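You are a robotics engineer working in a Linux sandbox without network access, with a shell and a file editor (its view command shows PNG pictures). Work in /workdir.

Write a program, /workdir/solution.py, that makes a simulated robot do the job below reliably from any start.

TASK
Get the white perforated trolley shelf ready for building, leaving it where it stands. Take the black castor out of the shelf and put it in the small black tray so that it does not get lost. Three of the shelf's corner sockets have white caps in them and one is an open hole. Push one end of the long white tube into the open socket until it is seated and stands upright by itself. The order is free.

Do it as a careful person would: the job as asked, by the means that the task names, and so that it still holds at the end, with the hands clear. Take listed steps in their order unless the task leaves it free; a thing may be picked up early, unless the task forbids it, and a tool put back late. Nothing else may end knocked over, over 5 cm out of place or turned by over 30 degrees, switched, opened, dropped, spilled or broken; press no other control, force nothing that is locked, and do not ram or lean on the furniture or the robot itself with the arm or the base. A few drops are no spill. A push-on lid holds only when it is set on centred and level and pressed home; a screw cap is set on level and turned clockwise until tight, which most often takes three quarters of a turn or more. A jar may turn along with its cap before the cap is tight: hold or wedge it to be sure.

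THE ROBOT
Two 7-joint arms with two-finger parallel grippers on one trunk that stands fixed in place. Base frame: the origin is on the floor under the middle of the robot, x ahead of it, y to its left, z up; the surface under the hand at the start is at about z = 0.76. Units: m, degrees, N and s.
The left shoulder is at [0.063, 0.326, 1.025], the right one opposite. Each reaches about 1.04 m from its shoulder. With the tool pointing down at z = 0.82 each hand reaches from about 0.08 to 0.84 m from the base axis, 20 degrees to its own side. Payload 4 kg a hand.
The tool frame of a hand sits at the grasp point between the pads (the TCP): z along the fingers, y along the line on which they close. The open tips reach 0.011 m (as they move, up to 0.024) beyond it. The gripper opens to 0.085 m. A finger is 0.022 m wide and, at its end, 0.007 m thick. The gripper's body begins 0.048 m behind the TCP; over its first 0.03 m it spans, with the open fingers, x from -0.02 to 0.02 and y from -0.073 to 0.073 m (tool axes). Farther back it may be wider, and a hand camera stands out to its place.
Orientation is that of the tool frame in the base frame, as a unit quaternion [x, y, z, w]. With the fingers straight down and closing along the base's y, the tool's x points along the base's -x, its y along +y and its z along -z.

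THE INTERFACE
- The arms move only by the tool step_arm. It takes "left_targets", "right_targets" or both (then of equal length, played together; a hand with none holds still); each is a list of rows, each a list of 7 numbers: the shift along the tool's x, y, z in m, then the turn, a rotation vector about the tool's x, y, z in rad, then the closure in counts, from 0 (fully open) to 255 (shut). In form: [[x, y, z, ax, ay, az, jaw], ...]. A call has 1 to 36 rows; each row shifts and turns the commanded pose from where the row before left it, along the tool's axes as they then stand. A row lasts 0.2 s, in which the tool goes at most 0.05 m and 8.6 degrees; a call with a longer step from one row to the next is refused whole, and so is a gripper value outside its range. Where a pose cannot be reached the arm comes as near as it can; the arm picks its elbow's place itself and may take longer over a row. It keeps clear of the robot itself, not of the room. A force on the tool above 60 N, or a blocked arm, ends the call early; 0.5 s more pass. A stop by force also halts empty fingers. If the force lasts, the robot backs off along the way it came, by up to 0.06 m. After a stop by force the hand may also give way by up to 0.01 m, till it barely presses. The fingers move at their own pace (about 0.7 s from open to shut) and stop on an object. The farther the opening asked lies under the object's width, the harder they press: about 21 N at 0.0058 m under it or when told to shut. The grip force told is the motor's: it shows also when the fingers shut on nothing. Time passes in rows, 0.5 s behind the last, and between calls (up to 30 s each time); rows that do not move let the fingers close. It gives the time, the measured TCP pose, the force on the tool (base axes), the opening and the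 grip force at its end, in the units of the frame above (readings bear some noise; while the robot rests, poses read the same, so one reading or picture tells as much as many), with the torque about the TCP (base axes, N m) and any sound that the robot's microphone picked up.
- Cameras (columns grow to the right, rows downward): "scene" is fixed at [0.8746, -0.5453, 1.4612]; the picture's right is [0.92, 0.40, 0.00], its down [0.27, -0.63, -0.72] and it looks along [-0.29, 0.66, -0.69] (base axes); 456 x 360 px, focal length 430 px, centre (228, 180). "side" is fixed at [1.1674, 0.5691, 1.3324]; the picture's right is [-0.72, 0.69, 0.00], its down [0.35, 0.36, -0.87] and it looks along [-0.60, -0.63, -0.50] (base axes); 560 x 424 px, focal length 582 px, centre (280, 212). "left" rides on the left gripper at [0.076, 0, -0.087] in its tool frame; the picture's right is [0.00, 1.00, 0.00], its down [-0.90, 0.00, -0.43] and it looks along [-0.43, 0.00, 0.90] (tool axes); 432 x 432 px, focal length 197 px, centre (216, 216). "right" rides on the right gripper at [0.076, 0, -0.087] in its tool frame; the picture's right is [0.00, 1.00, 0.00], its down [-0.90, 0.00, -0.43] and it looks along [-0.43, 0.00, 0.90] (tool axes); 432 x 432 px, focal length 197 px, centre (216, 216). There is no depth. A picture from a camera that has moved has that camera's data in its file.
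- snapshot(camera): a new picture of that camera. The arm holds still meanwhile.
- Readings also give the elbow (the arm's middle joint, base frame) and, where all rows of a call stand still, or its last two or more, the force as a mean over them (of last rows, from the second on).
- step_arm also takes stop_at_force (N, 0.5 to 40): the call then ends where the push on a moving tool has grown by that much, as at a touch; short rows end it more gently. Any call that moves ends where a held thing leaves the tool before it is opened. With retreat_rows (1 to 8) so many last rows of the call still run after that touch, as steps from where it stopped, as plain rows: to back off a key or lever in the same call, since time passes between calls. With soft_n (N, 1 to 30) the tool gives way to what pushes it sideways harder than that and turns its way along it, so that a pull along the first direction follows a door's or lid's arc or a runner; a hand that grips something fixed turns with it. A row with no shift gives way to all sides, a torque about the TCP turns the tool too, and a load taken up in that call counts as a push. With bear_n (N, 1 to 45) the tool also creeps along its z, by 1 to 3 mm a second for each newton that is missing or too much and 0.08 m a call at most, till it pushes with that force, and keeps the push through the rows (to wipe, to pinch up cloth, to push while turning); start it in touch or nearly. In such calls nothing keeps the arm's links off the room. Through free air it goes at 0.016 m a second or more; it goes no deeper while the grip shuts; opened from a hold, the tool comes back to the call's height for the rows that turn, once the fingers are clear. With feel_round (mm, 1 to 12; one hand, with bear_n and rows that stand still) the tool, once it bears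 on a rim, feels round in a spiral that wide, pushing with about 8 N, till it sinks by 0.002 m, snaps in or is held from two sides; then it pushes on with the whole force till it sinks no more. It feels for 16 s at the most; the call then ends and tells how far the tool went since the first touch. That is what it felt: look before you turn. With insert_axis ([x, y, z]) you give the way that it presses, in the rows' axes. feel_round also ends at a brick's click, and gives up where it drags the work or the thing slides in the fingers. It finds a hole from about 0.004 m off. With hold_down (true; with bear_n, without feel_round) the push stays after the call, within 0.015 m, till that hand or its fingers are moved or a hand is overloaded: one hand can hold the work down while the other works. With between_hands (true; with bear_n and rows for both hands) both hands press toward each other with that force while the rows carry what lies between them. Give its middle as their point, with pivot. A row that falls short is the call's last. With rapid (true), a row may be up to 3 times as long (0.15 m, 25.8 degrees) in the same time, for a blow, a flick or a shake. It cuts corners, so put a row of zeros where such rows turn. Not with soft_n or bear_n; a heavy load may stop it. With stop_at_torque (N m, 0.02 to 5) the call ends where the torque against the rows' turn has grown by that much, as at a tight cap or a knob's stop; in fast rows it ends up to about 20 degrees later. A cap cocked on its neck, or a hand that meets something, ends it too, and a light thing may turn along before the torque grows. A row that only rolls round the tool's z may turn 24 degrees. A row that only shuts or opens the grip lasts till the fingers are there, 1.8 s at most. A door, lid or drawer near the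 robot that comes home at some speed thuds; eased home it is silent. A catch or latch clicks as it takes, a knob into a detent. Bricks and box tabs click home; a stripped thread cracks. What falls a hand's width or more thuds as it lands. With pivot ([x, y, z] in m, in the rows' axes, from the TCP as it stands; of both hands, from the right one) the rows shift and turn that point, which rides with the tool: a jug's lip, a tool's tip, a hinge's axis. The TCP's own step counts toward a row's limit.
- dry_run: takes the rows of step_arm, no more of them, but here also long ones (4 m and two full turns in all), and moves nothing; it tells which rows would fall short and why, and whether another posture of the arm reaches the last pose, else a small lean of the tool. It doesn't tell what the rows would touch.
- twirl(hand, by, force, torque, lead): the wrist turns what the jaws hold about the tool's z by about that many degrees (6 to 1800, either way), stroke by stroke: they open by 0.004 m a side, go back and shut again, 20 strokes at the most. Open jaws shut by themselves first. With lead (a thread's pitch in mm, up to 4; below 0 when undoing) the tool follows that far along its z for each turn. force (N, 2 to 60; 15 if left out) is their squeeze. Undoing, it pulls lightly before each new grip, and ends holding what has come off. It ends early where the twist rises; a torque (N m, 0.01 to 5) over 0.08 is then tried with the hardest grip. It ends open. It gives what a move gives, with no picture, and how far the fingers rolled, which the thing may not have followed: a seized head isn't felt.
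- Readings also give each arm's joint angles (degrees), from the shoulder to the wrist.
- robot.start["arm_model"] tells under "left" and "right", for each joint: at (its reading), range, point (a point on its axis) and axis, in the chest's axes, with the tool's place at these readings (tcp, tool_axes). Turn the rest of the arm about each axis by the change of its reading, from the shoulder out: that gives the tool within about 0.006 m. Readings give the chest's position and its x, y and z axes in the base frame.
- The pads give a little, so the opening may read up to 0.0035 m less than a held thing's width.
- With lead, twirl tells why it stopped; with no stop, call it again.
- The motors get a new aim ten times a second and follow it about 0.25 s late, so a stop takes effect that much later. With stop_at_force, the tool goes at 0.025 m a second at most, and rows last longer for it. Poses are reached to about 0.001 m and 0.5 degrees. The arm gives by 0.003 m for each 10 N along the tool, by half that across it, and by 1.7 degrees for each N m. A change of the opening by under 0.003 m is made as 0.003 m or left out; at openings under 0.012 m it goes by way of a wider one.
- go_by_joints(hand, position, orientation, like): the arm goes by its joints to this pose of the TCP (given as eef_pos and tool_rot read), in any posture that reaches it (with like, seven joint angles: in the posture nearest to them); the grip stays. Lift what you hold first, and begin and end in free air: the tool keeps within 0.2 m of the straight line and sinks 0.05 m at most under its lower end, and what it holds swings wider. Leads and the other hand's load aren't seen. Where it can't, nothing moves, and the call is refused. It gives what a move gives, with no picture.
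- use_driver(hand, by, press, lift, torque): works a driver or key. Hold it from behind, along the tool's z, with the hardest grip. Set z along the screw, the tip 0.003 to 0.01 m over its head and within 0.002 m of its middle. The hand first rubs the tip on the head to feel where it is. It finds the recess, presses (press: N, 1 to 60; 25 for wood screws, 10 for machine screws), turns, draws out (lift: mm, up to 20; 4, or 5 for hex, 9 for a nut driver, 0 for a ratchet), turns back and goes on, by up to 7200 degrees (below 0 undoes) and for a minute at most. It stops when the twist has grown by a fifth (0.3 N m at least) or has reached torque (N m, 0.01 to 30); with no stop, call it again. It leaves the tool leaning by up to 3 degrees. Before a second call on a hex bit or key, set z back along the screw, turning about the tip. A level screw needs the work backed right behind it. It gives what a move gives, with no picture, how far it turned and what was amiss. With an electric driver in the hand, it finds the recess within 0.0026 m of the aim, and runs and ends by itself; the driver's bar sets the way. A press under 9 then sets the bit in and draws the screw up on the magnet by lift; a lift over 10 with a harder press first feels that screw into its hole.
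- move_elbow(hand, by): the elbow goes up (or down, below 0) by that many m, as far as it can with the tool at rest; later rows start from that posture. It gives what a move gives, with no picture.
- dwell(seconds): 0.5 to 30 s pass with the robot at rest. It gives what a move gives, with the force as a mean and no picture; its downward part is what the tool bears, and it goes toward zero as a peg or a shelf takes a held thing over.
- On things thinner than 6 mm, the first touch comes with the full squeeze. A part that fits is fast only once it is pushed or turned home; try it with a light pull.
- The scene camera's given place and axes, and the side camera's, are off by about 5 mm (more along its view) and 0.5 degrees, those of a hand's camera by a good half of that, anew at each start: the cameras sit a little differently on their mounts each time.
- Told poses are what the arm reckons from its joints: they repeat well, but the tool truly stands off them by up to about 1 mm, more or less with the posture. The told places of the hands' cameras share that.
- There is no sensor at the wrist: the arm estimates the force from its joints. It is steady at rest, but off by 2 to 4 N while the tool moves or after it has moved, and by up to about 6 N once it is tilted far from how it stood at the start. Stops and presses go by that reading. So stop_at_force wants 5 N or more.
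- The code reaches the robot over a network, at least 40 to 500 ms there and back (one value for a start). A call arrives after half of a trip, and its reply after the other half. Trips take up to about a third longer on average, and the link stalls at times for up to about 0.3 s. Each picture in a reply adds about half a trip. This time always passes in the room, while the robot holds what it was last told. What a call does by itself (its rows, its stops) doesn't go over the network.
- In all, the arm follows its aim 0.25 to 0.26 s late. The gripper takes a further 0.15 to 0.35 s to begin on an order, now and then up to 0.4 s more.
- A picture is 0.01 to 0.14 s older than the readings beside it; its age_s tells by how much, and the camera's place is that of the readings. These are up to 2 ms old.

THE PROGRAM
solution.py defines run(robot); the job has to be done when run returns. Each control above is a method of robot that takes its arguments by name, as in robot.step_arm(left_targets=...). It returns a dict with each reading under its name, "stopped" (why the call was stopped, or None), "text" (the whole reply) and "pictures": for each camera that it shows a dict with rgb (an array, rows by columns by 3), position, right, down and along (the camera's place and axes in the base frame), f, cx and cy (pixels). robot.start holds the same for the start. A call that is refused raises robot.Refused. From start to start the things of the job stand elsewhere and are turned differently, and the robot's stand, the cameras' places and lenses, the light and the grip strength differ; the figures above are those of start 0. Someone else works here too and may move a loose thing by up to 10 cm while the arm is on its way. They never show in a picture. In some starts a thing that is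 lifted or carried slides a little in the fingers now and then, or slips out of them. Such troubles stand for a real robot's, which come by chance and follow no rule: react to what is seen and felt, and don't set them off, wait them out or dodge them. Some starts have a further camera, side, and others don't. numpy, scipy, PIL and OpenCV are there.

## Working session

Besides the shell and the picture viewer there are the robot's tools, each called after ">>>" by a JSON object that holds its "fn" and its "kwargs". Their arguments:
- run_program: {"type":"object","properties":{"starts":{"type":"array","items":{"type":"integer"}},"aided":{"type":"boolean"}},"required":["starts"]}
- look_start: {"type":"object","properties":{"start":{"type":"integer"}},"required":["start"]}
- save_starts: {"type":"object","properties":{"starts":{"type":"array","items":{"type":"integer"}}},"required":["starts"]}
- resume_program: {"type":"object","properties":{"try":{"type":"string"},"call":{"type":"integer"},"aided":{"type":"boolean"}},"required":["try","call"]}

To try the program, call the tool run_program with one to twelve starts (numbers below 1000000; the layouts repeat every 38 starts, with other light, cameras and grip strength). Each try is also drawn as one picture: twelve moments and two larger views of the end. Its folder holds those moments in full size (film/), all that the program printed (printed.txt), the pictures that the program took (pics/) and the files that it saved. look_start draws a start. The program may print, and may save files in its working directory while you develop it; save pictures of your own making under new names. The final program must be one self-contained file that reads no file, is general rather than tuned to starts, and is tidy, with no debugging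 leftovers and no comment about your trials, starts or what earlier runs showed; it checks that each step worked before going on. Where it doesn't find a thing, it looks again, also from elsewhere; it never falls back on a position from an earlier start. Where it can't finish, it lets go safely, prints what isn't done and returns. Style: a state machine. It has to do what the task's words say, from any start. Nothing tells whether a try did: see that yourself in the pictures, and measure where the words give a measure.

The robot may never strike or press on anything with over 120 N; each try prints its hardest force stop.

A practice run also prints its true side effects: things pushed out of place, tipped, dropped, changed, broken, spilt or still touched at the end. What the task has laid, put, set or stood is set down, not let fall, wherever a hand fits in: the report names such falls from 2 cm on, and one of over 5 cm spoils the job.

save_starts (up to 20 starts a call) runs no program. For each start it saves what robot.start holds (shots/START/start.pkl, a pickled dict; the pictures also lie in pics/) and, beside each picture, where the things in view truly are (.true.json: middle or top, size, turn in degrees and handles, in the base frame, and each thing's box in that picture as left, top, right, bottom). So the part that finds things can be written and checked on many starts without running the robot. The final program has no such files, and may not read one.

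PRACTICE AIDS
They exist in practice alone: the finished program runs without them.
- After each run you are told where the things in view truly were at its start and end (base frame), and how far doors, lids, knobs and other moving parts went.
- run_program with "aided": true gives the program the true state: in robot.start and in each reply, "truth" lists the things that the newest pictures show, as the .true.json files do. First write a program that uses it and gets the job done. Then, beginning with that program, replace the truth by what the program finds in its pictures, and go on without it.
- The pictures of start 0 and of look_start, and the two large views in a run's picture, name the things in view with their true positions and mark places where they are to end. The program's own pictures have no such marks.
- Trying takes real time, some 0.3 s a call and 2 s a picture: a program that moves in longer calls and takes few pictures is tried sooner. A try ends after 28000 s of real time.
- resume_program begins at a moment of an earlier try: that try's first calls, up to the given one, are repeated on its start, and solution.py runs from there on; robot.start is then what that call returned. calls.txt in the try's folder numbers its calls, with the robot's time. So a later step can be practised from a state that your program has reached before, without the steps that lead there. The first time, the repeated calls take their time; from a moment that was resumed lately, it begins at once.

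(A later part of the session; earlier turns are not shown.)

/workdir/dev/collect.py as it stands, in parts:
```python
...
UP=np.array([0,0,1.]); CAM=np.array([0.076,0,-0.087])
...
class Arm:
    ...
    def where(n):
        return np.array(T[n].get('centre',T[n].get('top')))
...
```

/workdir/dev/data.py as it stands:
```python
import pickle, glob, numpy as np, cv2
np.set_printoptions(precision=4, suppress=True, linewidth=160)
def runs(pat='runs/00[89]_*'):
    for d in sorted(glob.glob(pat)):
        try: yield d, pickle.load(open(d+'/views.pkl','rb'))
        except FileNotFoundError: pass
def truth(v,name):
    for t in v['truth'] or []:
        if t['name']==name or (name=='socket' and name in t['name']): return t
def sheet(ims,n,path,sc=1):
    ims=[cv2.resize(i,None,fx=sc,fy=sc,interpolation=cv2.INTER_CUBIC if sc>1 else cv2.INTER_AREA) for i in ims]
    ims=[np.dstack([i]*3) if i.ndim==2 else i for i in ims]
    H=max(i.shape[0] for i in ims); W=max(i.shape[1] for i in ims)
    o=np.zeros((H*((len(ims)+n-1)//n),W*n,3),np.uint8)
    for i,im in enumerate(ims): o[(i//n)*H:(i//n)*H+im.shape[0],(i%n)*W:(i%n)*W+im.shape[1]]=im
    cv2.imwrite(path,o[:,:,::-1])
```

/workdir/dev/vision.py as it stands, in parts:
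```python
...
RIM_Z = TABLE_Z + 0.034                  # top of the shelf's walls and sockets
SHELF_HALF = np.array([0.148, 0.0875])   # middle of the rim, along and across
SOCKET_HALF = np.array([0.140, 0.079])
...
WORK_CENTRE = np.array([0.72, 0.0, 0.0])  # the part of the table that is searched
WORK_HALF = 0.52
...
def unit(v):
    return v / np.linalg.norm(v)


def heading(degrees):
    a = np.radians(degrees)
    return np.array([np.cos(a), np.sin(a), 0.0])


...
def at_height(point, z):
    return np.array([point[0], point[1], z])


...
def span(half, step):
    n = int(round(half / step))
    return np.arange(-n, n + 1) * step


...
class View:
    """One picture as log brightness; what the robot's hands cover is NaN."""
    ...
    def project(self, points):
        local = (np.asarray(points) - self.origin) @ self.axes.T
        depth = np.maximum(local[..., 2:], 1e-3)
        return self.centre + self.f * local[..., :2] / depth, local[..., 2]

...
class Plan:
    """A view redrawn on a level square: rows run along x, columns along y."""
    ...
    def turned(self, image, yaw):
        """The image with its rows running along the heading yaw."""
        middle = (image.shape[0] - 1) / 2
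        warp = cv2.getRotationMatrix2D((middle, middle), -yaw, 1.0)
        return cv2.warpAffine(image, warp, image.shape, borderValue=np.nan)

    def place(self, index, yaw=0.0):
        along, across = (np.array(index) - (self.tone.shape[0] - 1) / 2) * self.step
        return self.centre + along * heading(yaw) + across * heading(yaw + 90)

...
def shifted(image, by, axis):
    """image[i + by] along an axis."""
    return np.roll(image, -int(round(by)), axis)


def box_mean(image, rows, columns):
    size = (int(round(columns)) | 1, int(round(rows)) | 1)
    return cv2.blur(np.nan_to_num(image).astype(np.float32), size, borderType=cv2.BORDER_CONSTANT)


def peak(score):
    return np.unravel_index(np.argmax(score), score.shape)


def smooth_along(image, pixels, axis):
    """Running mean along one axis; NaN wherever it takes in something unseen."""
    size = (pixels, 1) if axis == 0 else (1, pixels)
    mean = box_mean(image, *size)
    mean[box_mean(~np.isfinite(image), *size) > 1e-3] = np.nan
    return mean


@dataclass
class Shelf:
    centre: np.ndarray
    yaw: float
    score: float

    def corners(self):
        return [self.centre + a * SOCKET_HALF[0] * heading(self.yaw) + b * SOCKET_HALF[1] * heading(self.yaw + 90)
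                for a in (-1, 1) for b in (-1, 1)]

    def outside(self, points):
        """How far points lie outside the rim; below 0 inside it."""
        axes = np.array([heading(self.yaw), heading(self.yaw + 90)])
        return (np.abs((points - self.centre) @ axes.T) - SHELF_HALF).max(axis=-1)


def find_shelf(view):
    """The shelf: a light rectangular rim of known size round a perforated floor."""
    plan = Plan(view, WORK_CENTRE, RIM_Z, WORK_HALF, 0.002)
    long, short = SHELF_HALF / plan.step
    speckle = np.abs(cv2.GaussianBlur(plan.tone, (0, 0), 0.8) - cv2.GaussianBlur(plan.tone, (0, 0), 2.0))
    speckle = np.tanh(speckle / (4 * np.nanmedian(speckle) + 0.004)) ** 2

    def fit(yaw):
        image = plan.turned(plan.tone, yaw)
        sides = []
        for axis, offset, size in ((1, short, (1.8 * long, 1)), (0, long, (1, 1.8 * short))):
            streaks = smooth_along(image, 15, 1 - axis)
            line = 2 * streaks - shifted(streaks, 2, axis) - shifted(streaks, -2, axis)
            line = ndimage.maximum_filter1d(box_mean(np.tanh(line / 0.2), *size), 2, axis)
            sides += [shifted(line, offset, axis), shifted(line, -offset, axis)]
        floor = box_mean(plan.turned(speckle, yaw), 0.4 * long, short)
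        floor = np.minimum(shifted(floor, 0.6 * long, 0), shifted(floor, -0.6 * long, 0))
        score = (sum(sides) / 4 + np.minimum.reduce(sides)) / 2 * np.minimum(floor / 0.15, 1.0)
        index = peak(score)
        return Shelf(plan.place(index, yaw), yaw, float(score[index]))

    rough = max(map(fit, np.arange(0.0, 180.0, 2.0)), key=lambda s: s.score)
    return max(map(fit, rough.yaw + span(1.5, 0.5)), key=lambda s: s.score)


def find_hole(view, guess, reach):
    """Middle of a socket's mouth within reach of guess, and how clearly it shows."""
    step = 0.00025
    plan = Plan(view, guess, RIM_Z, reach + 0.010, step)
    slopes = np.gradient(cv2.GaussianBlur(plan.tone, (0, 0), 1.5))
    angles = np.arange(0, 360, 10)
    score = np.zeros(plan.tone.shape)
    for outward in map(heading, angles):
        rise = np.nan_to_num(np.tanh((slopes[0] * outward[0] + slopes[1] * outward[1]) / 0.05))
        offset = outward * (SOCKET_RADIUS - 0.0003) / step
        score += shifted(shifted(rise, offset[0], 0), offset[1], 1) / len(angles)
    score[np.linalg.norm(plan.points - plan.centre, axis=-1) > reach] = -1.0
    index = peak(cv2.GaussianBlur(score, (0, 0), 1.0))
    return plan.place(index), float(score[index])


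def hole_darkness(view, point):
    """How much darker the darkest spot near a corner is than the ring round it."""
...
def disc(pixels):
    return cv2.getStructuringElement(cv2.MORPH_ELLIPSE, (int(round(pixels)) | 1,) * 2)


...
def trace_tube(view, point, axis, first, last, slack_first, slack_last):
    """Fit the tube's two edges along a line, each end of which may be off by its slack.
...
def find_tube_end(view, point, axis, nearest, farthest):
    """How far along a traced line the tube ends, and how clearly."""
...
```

View /workdir/dev/g.png

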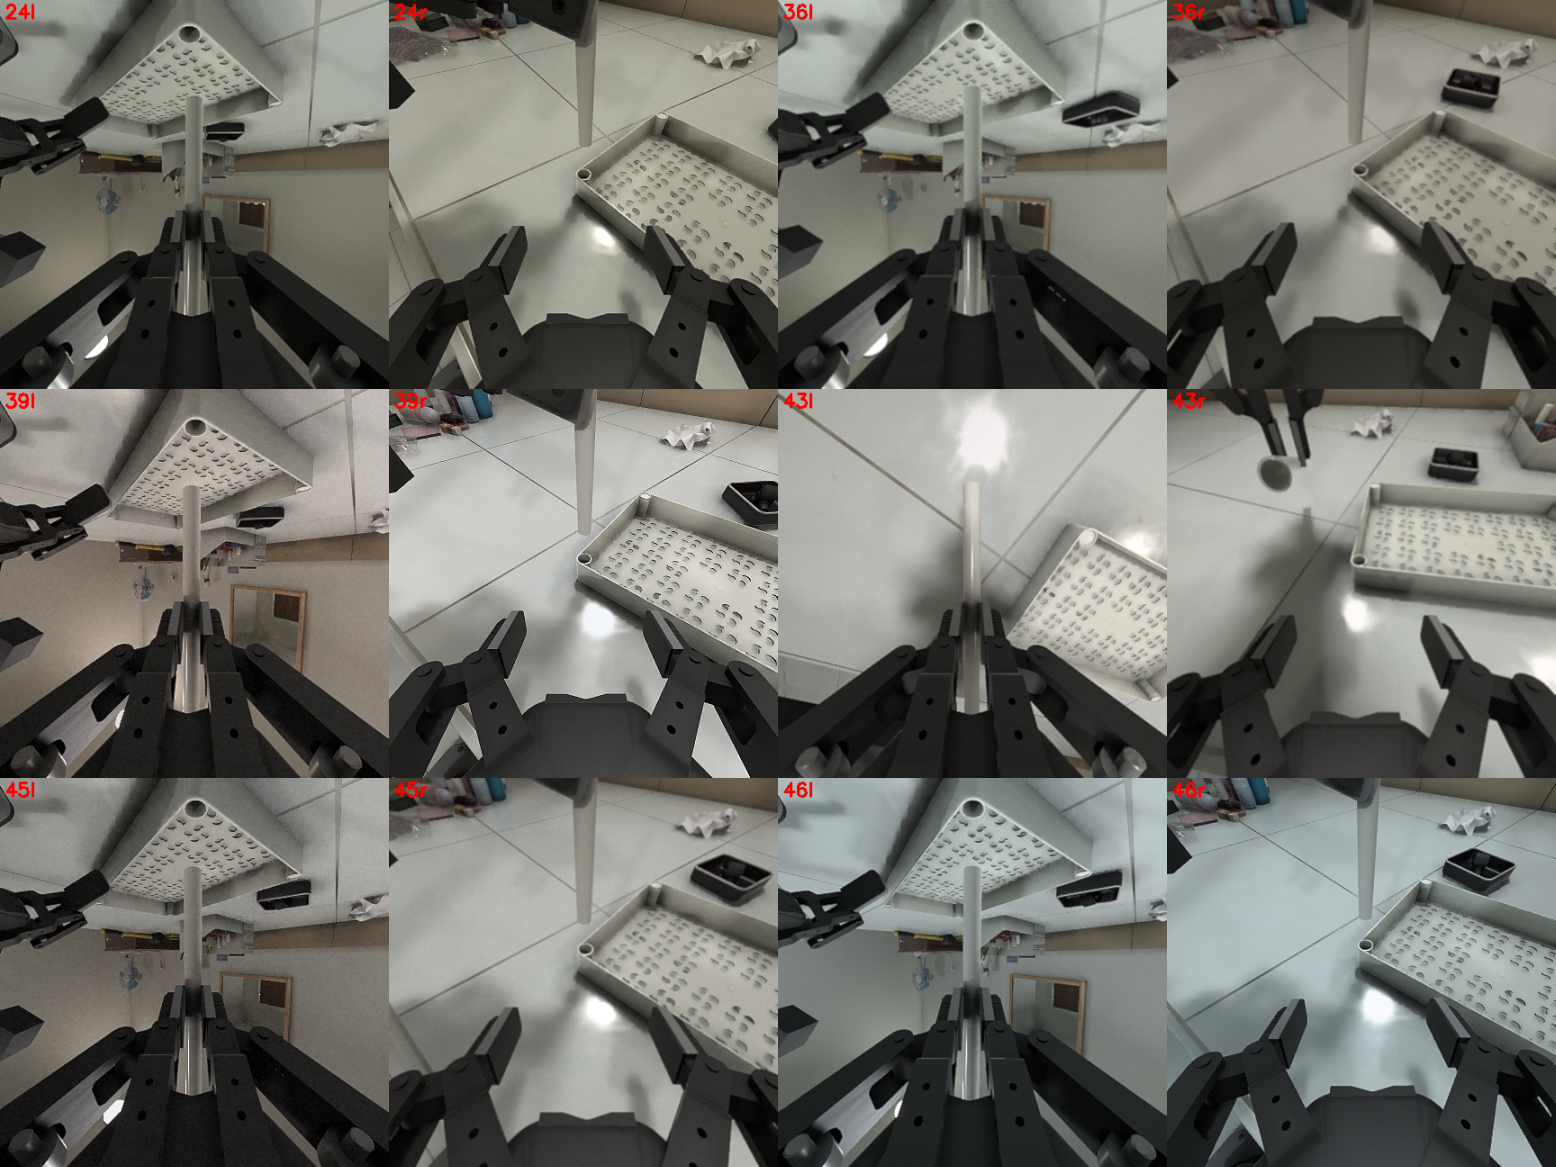

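```bash
cd /workdir; cat > dev/t3.py <<'E'
import sys,time; sys.path.insert(0,'dev')
from data import *; from vision import *
rng=np.random.default_rng(0)
ims=[]
for d,V in runs():
    if d[-2:] in('43','69'): continue
    S=[v for v in V if v['tag'] in('stage','hover')]
    for k in range(0,len(S),2):
        L,R=S[k],S[k+1]
        so=truth(L,'socket') or truth(R,'socket'); tu=truth(L,'plastic tube') or truth(R,'plastic tube')
        if k==0 and d[-2:]=='24': print(so,tu)
        if not so or not tu: print('no truth'); continue
        rim=at_height(np.array(so.get('centre',so.get('top'))),RIM_Z); tc=np.array(tu['centre'])
        rd=L['read']; P=np.array(rd['left_eef_pos']); Q=Rotation.from_quat(rd['left_tool_rot']).as_matrix()
        pad=P+Q@[-0.002,0,0.0205]
        out=''; planes=[]; A=[];B=[]
        for v in (L,R):
            w=View(v['pic'],True)
            h,hs=find_hole(w,rim+np.r_[rng.normal(0,0.004,2),0],0.015)
            p,a,sc=trace_tube(w,pad,-UP,0.025,0.08,0.008,0.012)
            e,es=find_tube_end(w,p,a,0.07,0.12)
            n=unit(np.cross(a,p-w.origin))
            out+=' | h %s %.2f tr %.2f end %.1f %.2f'%(np.round((h-rim)[:2]*1000,1),hs,sc,e*1000,es)
            planes.append((n,w.origin,h))
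            im=cv2.resize(v['pic']['rgb'],None,fx=3,fy=3,interpolation=cv2.INTER_CUBIC)
            px=lambda X:tuple(int(c) for c in (w.project(X)[0]+0.5)*3)
            for ang in range(0,360,30): cv2.circle(im,px(h+0.007*heading(ang)),1,(255,0,0),-1)
            for s in(-1,1):
                for t in np.arange(0.025,e,0.008): cv2.circle(im,px(p+a*t+s*n*0.006),1,(0,255,0),-1)
                cv2.circle(im,px(p+a*e+s*n*0.006),2,(255,0,255),-1)
            if k==2 : ims.append(im[0:700,648-110:648+110])
        ax=unit(np.cross(planes[0][0],planes[1][0])); ax*=np.sign(ax[2])
        # offset of the tube line from the hole at rim height
        N=np.array([p[0][:2] for p in planes]); b=np.array([-(p[0]@(p[2]-p[1])) for p in planes])
        off=np.linalg.solve(N,b)
        cen=off+ax[:2]/ax[2]*(tc[2]-RIM_Z)
        print(d[-2:],k,'tilt',np.round(np.degrees(ax[:2]),1),'off',np.round(off*1000,1),'cerr',np.round((cen-(tc-rim)[:2])*1000,1),out)
sheet(ims,10,'dev/g.png',0.8)
E
python dev/t3.py
```

```text
{'name': 'single tray near right corner socket', 'top': [0.641, 0.07, 0.778], 'size': [0.014, 0.014], 'yaw': -90.0} {'name': 'plastic tube', 'centre': [0.643, 0.07, 0.957], 'size': [0.012, 0.012, 0.245], 'yaw': -42.0, 'tilt': 179, 'foot_top_z': [0.834, 1.079]}
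24 0 tilt [-0.6 -0.6] off [3.7 1.4] cerr [ 0.1 -0.2]  | h [-3.7  1.5] 0.98 tr 0.90 end 90.6 0.97 | h [-2.7 -4.6] 0.97 tr 0.98 end 94.2 1.13
24 2 tilt [-1.1 -0.4] off [0.2 1.8] cerr [-0.4 -0.2]  | h [-4.4  1.9] 0.96 tr 0.89 end 89.7 0.75 | h [-2.5 -4.5] 0.96 tr 0.94 end 111.3 0.47
24 4 tilt [-1.1 -0.4] off [3.5 0.5] cerr [-0.2  0.6]  | h [-4.3  1.9] 0.98 tr 0.89 end 92.6 0.79 | h [-2.7 -4.6] 0.97 tr 0.93 end 93.2 0.58
36 0 tilt [ 3.2 -1.6] off [-5.9  2.9] cerr [1.  1.5]  | h [-3.6  6.6] 0.94 tr 0.66 end 96.4 0.58 | h [0.  1.8] 0.86 tr 0.69 end 90.6 0.79
36 2 tilt [ 3.7 -1.4] off [-5.4  5.1] cerr [2.5 0.8]  | h [-4.7  7.5] 0.89 tr 0.65 end 107.9 0.69 | h [-0.1  1.9] 0.83 tr 0.64 end 89.7 0.59
36 4 tilt [ 3.3 -1. ] off [-4.5  1.9] cerr [1.4 1.4]  | h [-5.   7.7] 0.84 tr 0.62 end 105.0 0.68 | h [-0.2  1.7] 0.86 tr 0.75 end 93.4 0.81
39 0 tilt [-0.1  0.2] off [-1.6 -1.5] cerr [-1.   0.1]  | h [-1.6 -0.4] 0.98 tr 0.74 end 89.7 0.82 | h [ 0.  -2.2] 0.98 tr 0.97 end 92.4 1.02
39 2 tilt [0.4 0.3] off [-8.5 -0.4] cerr [0.5 0.4]  | h [-1.6 -0.6] 0.97 tr 0.74 end 91.6 0.93 | h [-0.  -2.3] 0.81 tr 0.85 end 92.2 0.96
39 4 tilt [0. 0.] off [-0.5  0.3] cerr [-0.5  0.3]  | h [-1.9 -0.3] 0.95 tr 0.73 end 90.7 0.81 | h [-0.1 -2.3] 0.99 tr 0.90 end 111.6 0.61
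45 0 tilt [-0.2  0.2] off [-2.5 -0.5] cerr [0. 0.]  | h [-7.6  7.2] 0.99 tr 0.77 end 95.4 0.72 | h [-0.9 -3. ] 0.90 tr 0.81 end 90.4 1.00
45 2 tilt [-0.  0.] off [-3.1 -4.2] cerr [0.9 0.8]  | h [-9.3  8.6] 0.93 tr 0.78 end 97.4 0.95 | h [-0.9 -3.1] 0.68 tr 0.72 end 99.7 0.79
45 4 tilt [-0.  0.] off [-3.1 -0.1] cerr [-0.1  0.9]  | h [-8.9  9. ] 0.92 tr 0.79 end 95.4 0.78 | h [-1.2 -3.4] 0.88 tr 0.76 end 92.2 0.61
46 0 tilt [ 0.1 -0.1] off [-0.6  0.6] cerr [-0.4  0.3]  | h [-3.3  5.3] 0.98 tr 0.71 end 95.4 0.93 | h [ 2.7 -2.1] 0.98 tr 0.95 end 91.6 1.07
46 2 tilt [0.5 0. ] off [-5.5 -1.7] cerr [-0.3  0.4]  | h [-4.   6.6] 0.86 tr 0.67 end 95.4 1.00 | h [ 2.8 -2.2] 0.79 tr 0.92 end 91.4 0.84
46 4 tilt [ 0.2 -0.8] off [-0.3  1.1] cerr [ 0.3 -0.8]  | h [-4.  6.] 0.96 tr 0.73 end 95.4 0.85 | h [ 2.8 -1.9] 0.99 tr 0.91 end 93.5 0.58
51 0 tilt [ 1.3 -2.3] off [-0.1  3.4] cerr [ 0.6 -1. ]  | h [ 0.  -1.4] 0.97 tr 0.75 end 89.7 0.95 | h [-0.3  0.5] 0.99 tr 1.00 end 90.4 1.37
51 2 tilt [ 1.7 -2.7] off [-0.3  1.5] cerr [ 1.7 -0.8]  | h [-0.4 -1. ] 0.95 tr 0.79 end 89.7 0.88 | h [-0.4  0.5] 0.99 tr 0.98 end 89.3 0.73
51 4 tilt [ 1.7 -2.3] off [0.2 2.8] cerr [ 1.3 -0.7]  | h [-0.2 -1.3] 0.94 tr 0.76 end 89.7 0.85 | h [-0.3  0.5] 0.99 tr 0.97 end 90.3 0.82
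53 0 tilt [-0.1 -0.7] off [-0.2  1.6] cerr [ 1.6 -0.5]  | h [-3.5 -0.2] 0.98 tr 0.90 end 89.7 1.16 | h [-1.5 -1.3] 0.99 tr 1.00 end 90.5 1.39
53 2 tilt [ 0.3 -0.4] off [-0.7  1.9] cerr [ 1.1 -0.1]  | h [-3.6 -0. ] 0.93 tr 0.87 end 89.7 0.95 | h [-1.6 -1.5] 0.99 tr 0.98 end 92.4 0.87
53 4 tilt [-0.1 -0.5] off [-0.3  1.6] cerr [ 0.4 -0.5]  | h [-3.5  0.2] 0.91 tr 0.88 end 89.7 0.97 | h [-1.5 -1.4] 0.99 tr 0.98 end 92.4 0.80
54 0 tilt [ 0.9 -2.5] off [-1.5  4.1] cerr [-1.  -0.7]  | h [ 1.1 -1.5] 0.96 tr 0.81 end 90.6 0.88 | h [-2.4 -1.6] 0.96 tr 0.88 end 92.6 1.12
54 2 tilt [ 0.7 -2.6] off [-3.9  1.5] cerr [-1.2 -0.7]  | h [ 1.5 -2. ] 0.88 tr 0.78 end 89.6 0.75 | h [-2.4 -1.7] 0.95 tr 0.89 end 94.3 0.88
54 4 tilt [ 1.1 -2.7] off [-0.9  3.5] cerr [-0.3 -0.9]  | h [ 1.  -2.2] 0.88 tr 0.78 end 90.6 0.76 | h [-2.5 -1.6] 0.95 tr 0.86 end 96.4 0.77
56 0 tilt [-0.6  0.6] off [-0.7 -2.1] cerr [-0.3 -0.5]  | h [5.4 0.4] 0.95 tr 0.72 end 88.7 0.95 | h [-5.4 -4.6] 0.97 tr 0.96 end 98.3 1.28
56 2 tilt [-0.7 -0. ] off [-4.2  0.1] cerr [-0.9 -1. ]  | h [ 6.  -0.3] 0.86 tr 0.74 end 87.8 0.72 | h [-5.4 -4.8] 0.93 tr 0.95 end 99.1 0.95
56 4 tilt [-0.8 -0.1] off [-0.2 -1.2] cerr [-1.2 -0.4]  | h [ 5.7 -0.6] 0.84 tr 0.74 end 87.8 0.60 | h [-5.1 -4.5] 0.98 tr 0.94 end 112.6 0.62
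58 0 tilt [-0.1 -0.1] off [0.6 1.6] cerr [0.3 0.3]  | h [-0.8  5.5] 0.95 tr 0.69 end 91.6 1.00 | h [3.2 0.2] 0.98 tr 1.00 end 87.8 1.33
58 2 tilt [-0.  0.] off [-1.   2.9] cerr [0.  0.9]  | h [-0.8  5.3] 0.86 tr 0.73 end 92.5 0.77 | h [3.3 0.2] 0.99 tr 0.96 end 89.6 0.85
58 4 tilt [ 0.2 -0.2] off [0.3 1.8] cerr [0.7 0.3]  | h [-1.3  5.4] 0.92 tr 0.72 end 91.6 0.80 | h [3.1 0.2] 0.99 tr 0.97 end 89.6 0.56
```

View /workdir/dev/g.png

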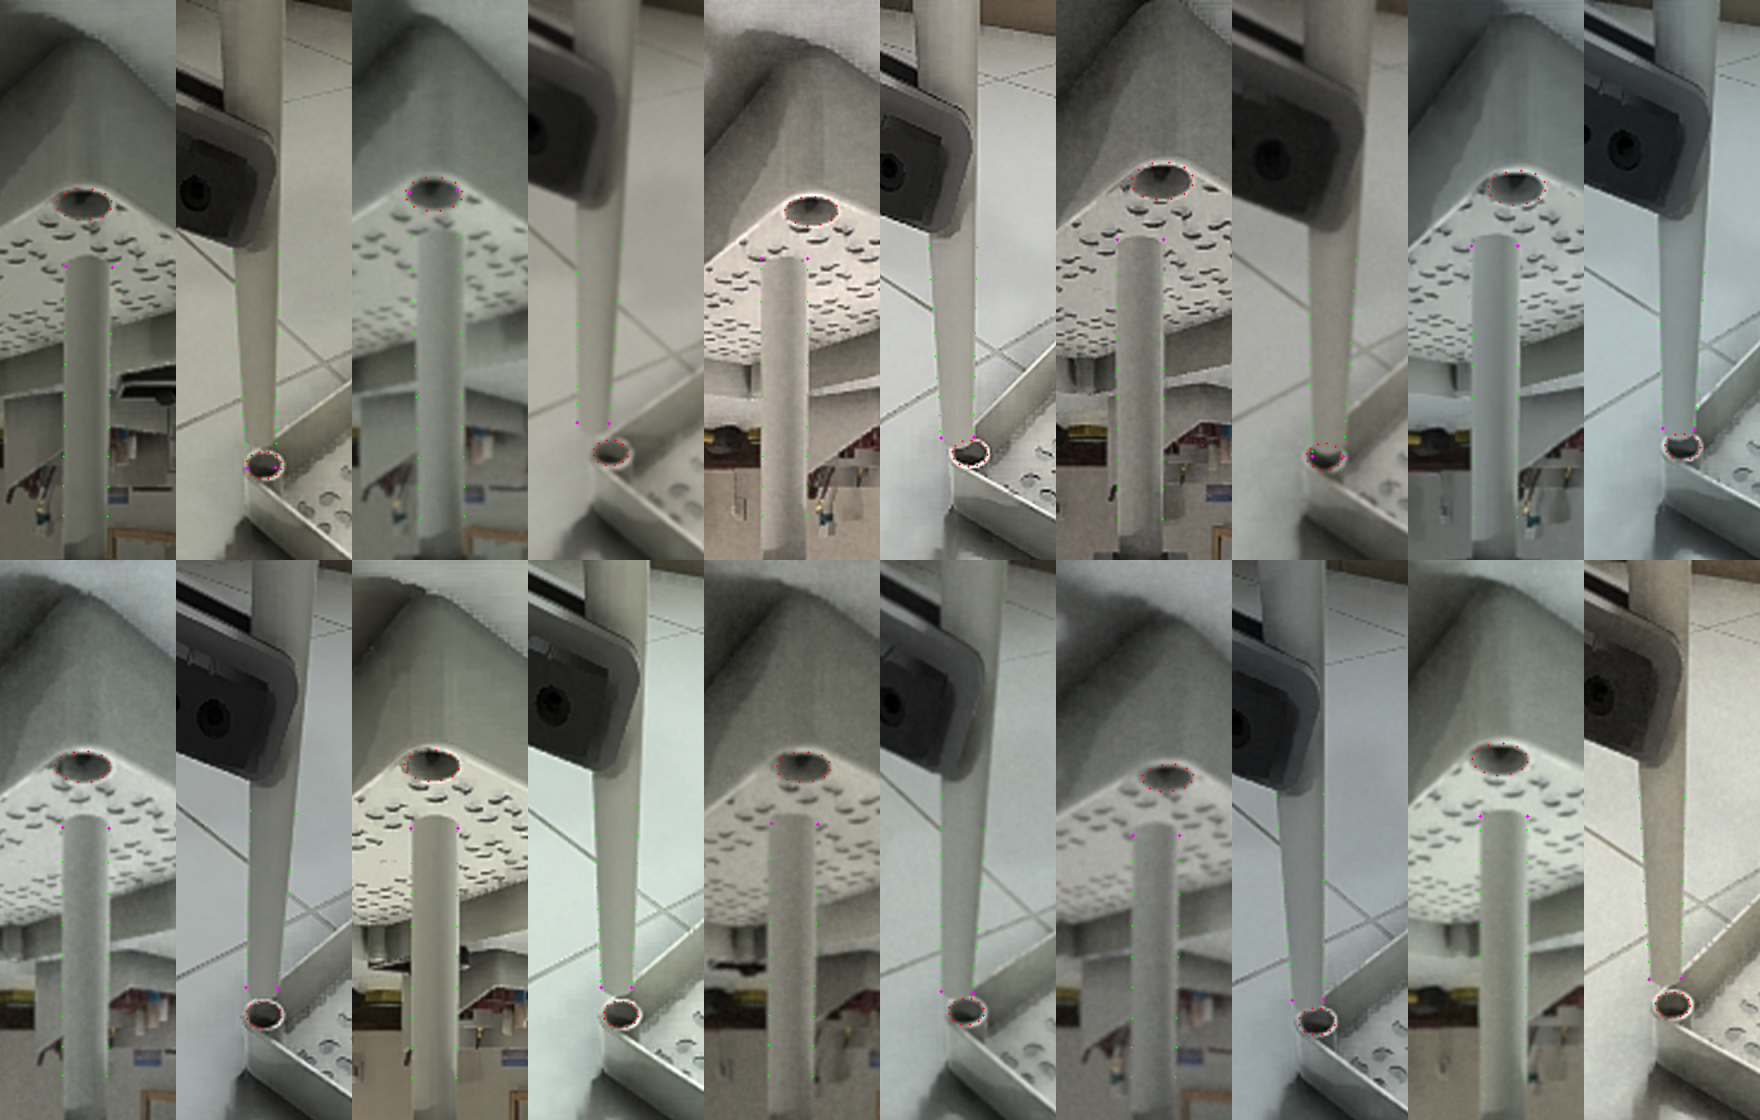

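```bash
cd /workdir; grep -h "^plan\|^azh\|^azo" runs/00[89]*/printed.txt | paste - - - ; cat > dev/s2.py <<'E'
import sys; sys.path.insert(0,'dev')
from data import *
tags=sys.argv[1].split(','); sc=float(sys.argv[2]); sel=sys.argv[3].split(',')
ims=[]
for d,V in runs():
    if d[-2:] not in sel: continue
    for t in tags:
        v=[v for v in V if v['tag']==t][0]
        im=v['pic']['rgb'][:330].copy(); cv2.putText(im,d[-2:]+t,(5,20),0,0.6,(255,0,0),2); ims.append(im)
sheet(ims,len(tags),'dev/g.png',sc)
E
python dev/s2.py castor_pre,tray_pre,tray_at,tray_after 0.95 24,36,43,53
```

```text
plan right 90 45	azh -43.88886771151327	azo 46.11113228848673
plan left -90 45	azh -43.88886771151327	azo 46.11113228848673
plan right 90 55	azh -54.039884772429694	azo 35.960115227570306
plan right 90 45	azh -81.62961989792505	azo 8.370380102074947
plan right 90 55	azh -50.094241476445006	azo 39.905758523554994
plan right 90 55	azh -54.039884772429694	azo 35.960115227570306
plan right 90 55	azh -48.17193709332476	azo 41.82806290667524
plan right 90 55	azh -50.094241476445006	azo 39.905758523554994
plan right 90 55	azh -52.626045371945985	azo 47.373954628054015
plan left -90 55	azh -45.866356794094514	azo 44.133643205905486
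plan right 90 55	azh -54.039884772429694	azo 35.960115227570306
plan right 90 45	azh -81.67393852473157	azo 8.326061475268432
```

View /workdir/dev/g.png

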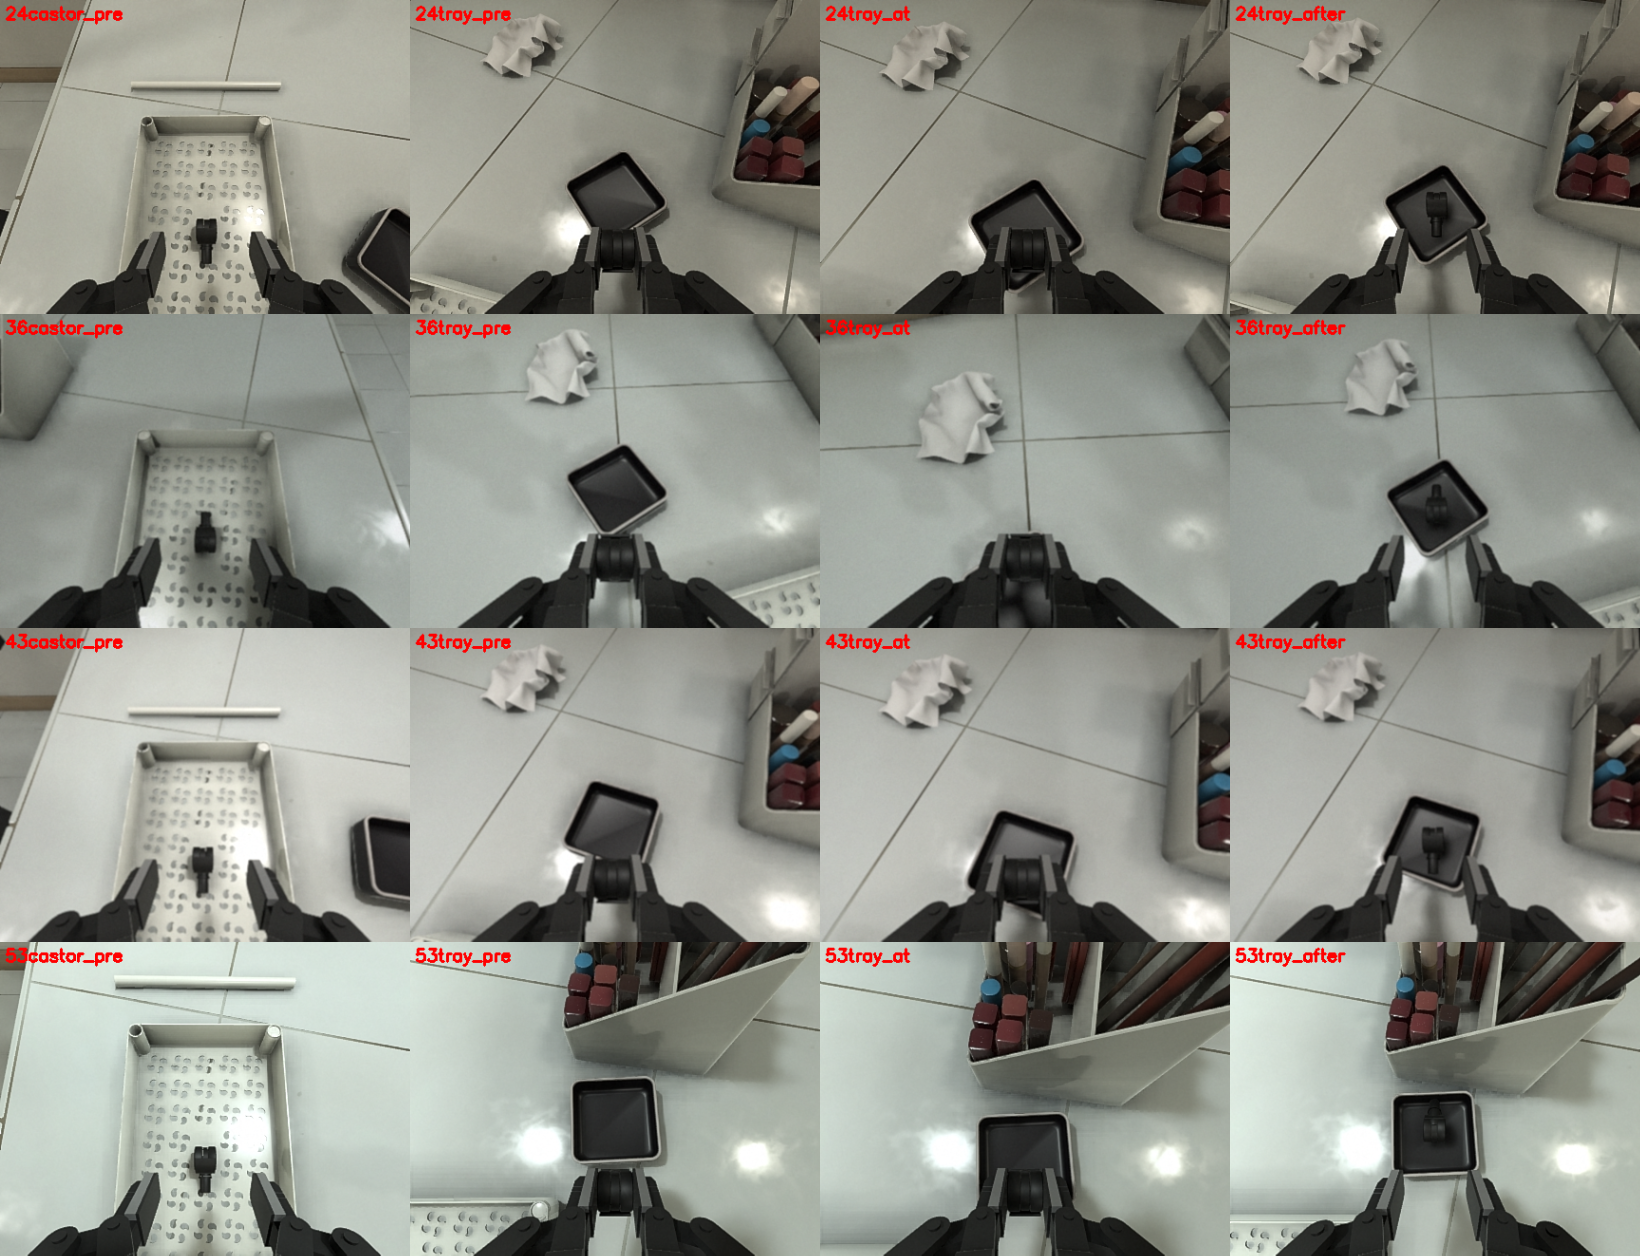

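```bash
cd /workdir; python - <<'E'
import re
s=open('dev/vision.py').read()
a=s.index('@dataclass\nclass Shelf'); b=s.index('def find_hole')
new='''@dataclass
class Shelf:
    centre: np.ndarray
    yaw: float
    score: float

    def corners(self):
        return [self.centre + a * SOCKET_HALF[0] * heading(self.yaw) + b * SOCKET_HALF[1] * heading(self.yaw + 90)
                for a in (-1, 1) for b in (-1, 1)]

    def outside(self, points):
        """How far points lie outside the rim; below 0 inside it."""
        axes = np.array([heading(self.yaw), heading(self.yaw + 90)])
        return (np.abs((points - self.centre) @ axes.T) - SHELF_HALF).max(axis=-1)


def rim_score(plan, yaw):
    """For each place, how clearly four light lines run round it as the shelf's rim would."""
    long, short = SHELF_HALF / plan.step
    image = plan.turned(plan.tone, yaw)
    sides = []
    for axis, offset, size in ((1, short, (1.8 * long, 1)), (0, long, (1, 1.8 * short))):
        streaks = smooth_along(image, 15, 1 - axis)
        line = 2 * streaks - shifted(streaks, 2, axis) - shifted(streaks, -2, axis)
        line = ndimage.maximum_filter1d(box_mean(np.tanh(line / 0.2), *size), 2, axis)
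        sides += [shifted(line, offset, axis), shifted(line, -offset, axis)]
    return (sum(sides) / 4 + np.minimum.reduce(sides)) / 2


def find_shelf(views):
    """The shelf: a light rectangular rim of known size on which the views agree."""
    plans = [Plan(view, WORK_CENTRE, RIM_Z, WORK_HALF, 0.002) for view in views]

    def fit(yaw):
        score = np.mean([cv2.blur(cv2.dilate(rim_score(plan, yaw), disc(5)), (3, 3)) for plan in plans], axis=0)
        index = peak(score)
        return Shelf(plans[0].place(index, yaw), yaw, float(score[index]))

    rough = max(map(fit, np.arange(0.0, 180.0, 2.0)), key=lambda s: s.score)
    return max(map(fit, rough.yaw + span(1.5, 0.5)), key=lambda s: s.score)


'''
open('dev/vision.py','w').write(s[:a]+new+s[b:])
E
cat > dev/t4.py <<'E'
import sys,time; sys.path.insert(0,'dev')
from data import *; from vision import *
View.FINGER_ROW=25
for d,V in runs():
    so=[truth(v,'socket') for v in V[:3] if truth(v,'socket')][0]
    c=np.array(so['top'])+[0.079,-0.14,0]
    for tag in('over','over2'):
        W=[View(v['pic'],True) for v in V if v['tag']==tag and v['cam']!='scene']; t0=time.time()
        s=find_shelf(W)
        dk=[[hole_darkness(w,p) for p in s.corners()] for w in W]
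        print(d[-2:],tag,np.round((s.centre-c)[:2]*1000),s.yaw,'%.2f'%s.score,[[x and round(x,2) for x in k] for k in dk],'%.1f'%(time.time()-t0))
E
python dev/t4.py
```

```text
24 over [-4.  4.] 90.0 0.51 [[0.12, 0.01, 0.11, 1.0], [0.32, 0.2, 0.1, 0.09]] 3.0
24 over2 [-4.  4.] 90.0 0.48 [[0.15, -0.0, 0.12, 0.99], [0.29, 0.18, 0.09, 0.19]] 2.5
36 over [4. 4.] 90.0 0.51 [[0.26, 0.12, 0.06, 0.76], [0.07, 0.05, 0.05, 0.6]] 2.9
36 over2 [2. 2.] 90.0 0.49 [[0.2, 0.1, 0.05, 0.76], [0.1, -0.01, 0.12, 0.55]] 3.0
39 over [ 0. -0.] 90.5 0.49 [[None, None, 0.08, 0.98], [0.04, 0.06, 0.04, 0.96]] 2.5
39 over2 [ -3. 100.] 90.0 0.44 [[0.1, 0.08, 0.06, 0.07], [0.07, 0.06, 0.0, -0.0]] 2.2
43 over [0. 2.] 90.0 0.56 [[None, None, 0.02, 0.88], [0.03, 0.05, 0.01, 0.66]] 1.9
43 over2 [0. 2.] 90.0 0.56 [[None, None, 0.03, 0.86], [0.04, 0.08, 0.01, 0.6]] 2.3
45 over [ 3. -0.] 90.5 0.53 [[0.31, None, 0.18, 0.93], [0.17, 0.09, 0.02, 0.61]] 2.6
45 over2 [ 3. -0.] 90.5 0.54 [[0.29, None, 0.19, 0.97], [0.23, 0.09, 0.03, 0.66]] 2.5
46 over [3. 0.] 90.0 0.58 [[None, None, 0.03, 0.9], [0.03, -0.0, 0.03, 0.79]] 2.3
46 over2 [3. 0.] 90.0 0.56 [[None, None, 0.04, 0.9], [0.02, 0.04, 0.04, 0.98]] 2.3
51 over [0. 2.] 90.0 0.75 [[0.04, None, 0.03, 0.82], [0.06, None, 0.09, 0.88]] 2.3
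51 over2 [0. 2.] 90.0 0.76 [[0.03, None, 0.03, 0.82], [0.04, None, 0.08, 0.84]] 2.3
53 over [0. 0.] 90.0 0.67 [[0.03, None, 0.04, 0.99], [0.14, 0.05, 0.16, 0.78]] 2.3
53 over2 [1. 0.] 89.5 0.65 [[0.07, None, 0.06, 0.98], [0.16, 0.02, 0.03, 0.91]] 2.2
54 over [0. 2.] 90.0 0.57 [[-0.04, None, 0.03, 0.74], [0.07, None, 0.05, 0.76]] 1.8
54 over2 [0. 2.] 90.0 0.57 [[-0.05, None, 0.03, 0.78], [0.09, None, 0.05, 0.8]] 2.4
56 over [-6.  0.] 90.0 0.67 [[0.03, None, -0.0, 0.72], [0.08, -0.05, 0.08, 0.77]] 2.5
56 over2 [-6.  0.] 90.0 0.65 [[0.05, 0.04, 0.0, 0.74], [0.05, -0.05, 0.07, 0.78]] 2.4
58 over [5. 0.] 90.0 0.55 [[None, None, 0.02, 0.86], [0.01, 0.04, 0.03, 0.91]] 2.4
58 over2 [5. 2.] 90.0 0.55 [[None, None, 0.05, 0.87], [0.03, 0.04, 0.03, 0.83]] 2.7
69 over [3. 2.] 90.0 0.43 [[0.08, None, 0.03, 0.94], [0.23, 0.18, 0.32, 0.89]] 2.8
69 over2 [3. 2.] 90.0 0.43 [[0.08, None, 0.03, 0.93], [0.27, 0.08, 0.24, 0.84]] 2.4
```

```bash
cd /workdir; python - <<'E'
s=open('dev/vision.py').read()
a=s.index('def rim_score'); b=s.index('def find_hole')
new='''def dark_spots(plan):
    """How much darker than the ring round it each spot of a socket's size is."""
    tone = np.where(plan.seen, plan.tone, -1.0).astype(np.float32)
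    spots = cv2.morphologyEx(cv2.GaussianBlur(tone, (0, 0), 0.002 / plan.step), cv2.MORPH_BLACKHAT, disc(0.018 / plan.step))
    return np.where(plan.seen, spots, 0.0)


def shelf_score(plan, spots, yaw):
    """For each place, how clearly a shelf shows there: a light rim, a holed floor, a dark socket."""
    long, short = SHELF_HALF / plan.step
    image = plan.turned(plan.tone, yaw)
    sides = []
    for axis, offset, size in ((1, short, (1.8 * long, 1)), (0, long, (1, 1.8 * short))):
        streaks = smooth_along(image, 15, 1 - axis)
        line = 2 * streaks - shifted(streaks, 2, axis) - shifted(streaks, -2, axis)
        line = ndimage.maximum_filter1d(box_mean(np.tanh(line / 0.2), *size), 2, axis)
        sides += [shifted(line, offset, axis), shifted(line, -offset, axis)]
    rim = (sum(sides) / 4 + np.minimum.reduce(sides)) / 2

    spots = np.nan_to_num(plan.turned(spots, yaw))
    holes = box_mean(np.tanh(spots / 0.06), 0.3 * long, 1.2 * short)
    floor = np.minimum.reduce([shifted(holes, share * long, 0) for share in (-0.65, -0.35, 0.35, 0.65)])
    sockets = cv2.dilate(np.tanh(spots / 0.5), disc(5))
    socket = np.maximum.reduce([shifted(shifted(sockets, a, 0), b, 1)
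                                for a, b in SOCKET_HALF / plan.step * CORNERS])
    return rim, floor, socket


'''
open('dev/vtmp.py','w').write(s[:a]+'CORNERS = np.array([(-1, -1), (-1, 1), (1, -1), (1, 1)])\n'+new+s[b:])
E
cat > dev/t5.py <<'E'
import sys,time; sys.path.insert(0,'dev')
from data import *; from vtmp import *
View.FINGER_ROW=25
opts=[(0,0),(0,0.3),(0.5,0),(0.5,0.3),(1,0.3)]
for d,V in runs():
    so=[truth(v,'socket') for v in V[:3] if truth(v,'socket')][0]
    c=np.array(so['top'])+[0.079,-0.14,0]
    for tag in('over2',):
        W=[View(v['pic'],True) for v in V if v['tag']==tag and v['cam']!='scene']; t0=time.time()
        P=[Plan(w,WORK_CENTRE,RIM_Z,WORK_HALF,0.002) for w in W]; SP=[dark_spots(p) for p in P]
        best=np.zeros((len(opts),2,2))
        for yaw in np.arange(0,180,2.):
            T=[shelf_score(p,s,yaw) for p,s in zip(P,SP)]
            n=P[0].tone.shape[0]; ii,jj=np.mgrid[:n,:n]-(n-1)/2
            pos=P[0].centre[:2]+0.002*(ii[...,None]*heading(yaw)[:2]+jj[...,None]*heading(yaw+90)[:2])
            dist=np.linalg.norm(pos-c[:2],axis=-1); near=(dist<0.025)&(abs(yaw-90)<=10)
            if yaw==90: print(d[-2:],'terms',[[round(float(x[dist<0.008].max()),2) for x in t] for t in T],end=' ')
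            for k,(a,b) in enumerate(opts):
                S=[cv2.blur(cv2.dilate(t[0]+a*t[1]+b*t[2],disc(5)),(3,3)) for t in T]
                for m,sc in enumerate((np.mean(S,0),S[1])):
                    if near.any(): best[k,m,0]=max(best[k,m,0],sc[near].max())
                    best[k,m,1]=max(best[k,m,1],sc[~near].max())
        print(' | '.join('%.2f/%.2f r%.2f/%.2f'%tuple(b.ravel()) for b in best))
E
python dev/t5.py
```

```text
24 terms [[0.71, 0.27, 0.98], [0.26, 0.26, 0.93]] 0.48/0.39 r0.39/0.57 | 0.70/0.54 r0.59/0.78 | 0.59/0.49 r0.50/0.65 | 0.82/0.66 r0.71/0.87 | 0.94/0.78 r0.82/0.95
36 terms [[0.52, 0.21, 0.95], [0.66, 0.18, 0.77]] 0.49/0.30 r0.66/0.37 | 0.74/0.46 r0.89/0.57 | 0.58/0.38 r0.75/0.44 | 0.83/0.53 r0.98/0.63 | 0.93/0.61 r1.07/0.70
39 terms [[0.33, 0.26, 0.97], [0.51, 0.24, 0.93]] 0.42/0.44 r0.51/0.56 | 0.69/0.54 r0.77/0.74 | 0.53/0.52 r0.62/0.66 | 0.80/0.62 r0.87/0.84 | 0.91/0.74 r0.97/0.94
43 terms [[0.37, 0.26, 0.96], [0.76, 0.17, 0.85]] 0.56/0.37 r0.76/0.39 | 0.84/0.51 r1.02/0.57 | 0.66/0.45 r0.84/0.48 | 0.94/0.54 r1.10/0.66 | 1.04/0.63 r1.18/0.74
45 terms [[0.38, 0.32, 0.98], [0.73, 0.2, 0.87]] 0.52/0.38 r0.73/0.37 | 0.80/0.50 r0.99/0.56 | 0.64/0.46 r0.82/0.45 | 0.92/0.58 r1.08/0.63 | 1.04/0.72 r1.18/0.74
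46 terms [[0.31, 0.22, 0.97], [0.81, 0.22, 0.97]] 0.56/0.42 r0.81/0.52 | 0.85/0.61 r1.10/0.70 | 0.65/0.49 r0.90/0.61 | 0.94/0.66 r1.19/0.80 | 1.04/0.72 r1.29/0.89
51 terms [[0.63, 0.24, 0.96], [0.9, 0.19, 0.94]] 0.76/0.41 r0.90/0.42 | 1.04/0.63 r1.18/0.65 | 0.86/0.50 r0.98/0.51 | 1.14/0.76 r1.26/0.79 | 1.24/0.89 r1.35/0.93
53 terms [[0.54, 0.3, 0.98], [0.76, 0.25, 0.94]] 0.65/0.46 r0.76/0.40 | 0.93/0.53 r1.04/0.59 | 0.78/0.54 r0.88/0.48 | 1.06/0.65 r1.16/0.68 | 1.19/0.78 r1.28/0.84
54 terms [[0.41, 0.23, 0.95], [0.73, 0.21, 0.91]] 0.57/0.39 r0.73/0.48 | 0.85/0.49 r1.00/0.69 | 0.67/0.46 r0.82/0.54 | 0.95/0.57 r1.09/0.75 | 1.04/0.65 r1.18/0.82
56 terms [[0.48, 0.21, 0.95], [0.26, 0.23, 0.89]] 0.65/0.36 r0.84/0.52 | 0.93/0.53 r1.10/0.73 | 0.75/0.44 r0.95/0.60 | 1.02/0.62 r1.21/0.81 | 1.12/0.75 r1.31/0.89
58 terms [[0.29, 0.17, 0.97], [0.84, 0.22, 0.94]] 0.55/0.40 r0.84/0.42 | 0.83/0.53 r1.12/0.62 | 0.64/0.47 r0.94/0.52 | 0.92/0.59 r1.22/0.72 | 1.01/0.72 r1.32/0.81
69 terms [[0.41, 0.26, 0.98], [0.47, 0.27, 0.94]] 0.43/0.37 r0.47/0.42 | 0.71/0.53 r0.75/0.61 | 0.55/0.46 r0.60/0.52 | 0.84/0.58 r0.88/0.71 | 0.96/0.71 r1.00/0.80
```

```bash
cd /workdir; sed -i 's/\*size), 2, axis)/*size), 3, axis)/' dev/vtmp.py; sed -i 's/^opts=.*/opts=[(0,0.3),(0.5,0.3),(1,0.4)]/' dev/t5.py; python dev/t5.py
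```

```text
24 terms [[0.71, 0.27, 0.98], [0.82, 0.26, 0.93]] 0.93/0.59 r1.10/0.80 | 1.05/0.71 r1.21/0.89 | 1.26/0.90 r1.41/1.04
36 terms [[0.54, 0.21, 0.95], [0.67, 0.18, 0.77]] 0.81/0.53 r0.90/0.66 | 0.91/0.64 r0.99/0.75 | 1.09/0.80 r1.15/0.91
39 terms [[0.33, 0.26, 0.97], [0.76, 0.24, 0.93]] 0.83/0.61 r1.04/0.74 | 0.94/0.66 r1.14/0.84 | 1.14/0.85 r1.33/1.00
43 terms [[0.37, 0.26, 0.96], [0.76, 0.17, 0.85]] 0.84/0.53 r1.02/0.60 | 0.94/0.55 r1.10/0.69 | 1.13/0.69 r1.26/0.83
45 terms [[0.4, 0.32, 0.98], [0.78, 0.2, 0.87]] 0.89/0.58 r1.05/0.75 | 1.01/0.71 r1.14/0.86 | 1.22/0.89 r1.32/1.01
46 terms [[0.31, 0.22, 0.97], [0.81, 0.22, 0.97]] 0.85/0.62 r1.10/0.71 | 0.95/0.67 r1.19/0.81 | 1.14/0.83 r1.39/0.96
51 terms [[0.63, 0.24, 0.96], [0.9, 0.19, 0.94]] 1.05/0.65 r1.18/0.78 | 1.15/0.78 r1.26/0.86 | 1.35/1.01 r1.45/1.03
53 terms [[0.54, 0.3, 0.98], [0.96, 0.25, 0.94]] 1.04/0.63 r1.24/0.68 | 1.17/0.76 r1.36/0.80 | 1.39/0.96 r1.57/0.98
54 terms [[0.42, 0.23, 0.95], [0.73, 0.21, 0.91]] 0.85/0.50 r1.00/0.70 | 0.95/0.58 r1.10/0.76 | 1.14/0.73 r1.28/0.91
56 terms [[0.52, 0.21, 0.95], [0.93, 0.23, 0.89]] 1.00/0.58 r1.20/0.73 | 1.09/0.66 r1.29/0.81 | 1.28/0.86 r1.48/0.97
58 terms [[0.3, 0.17, 0.97], [0.84, 0.22, 0.94]] 0.85/0.59 r1.12/0.74 | 0.94/0.63 r1.22/0.83 | 1.13/0.82 r1.41/0.98
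69 terms [[0.41, 0.26, 0.98], [0.9, 0.27, 0.94]] 0.89/0.63 r1.18/0.86 | 1.01/0.75 r1.31/0.98 | 1.22/0.92 r1.53/1.16
```

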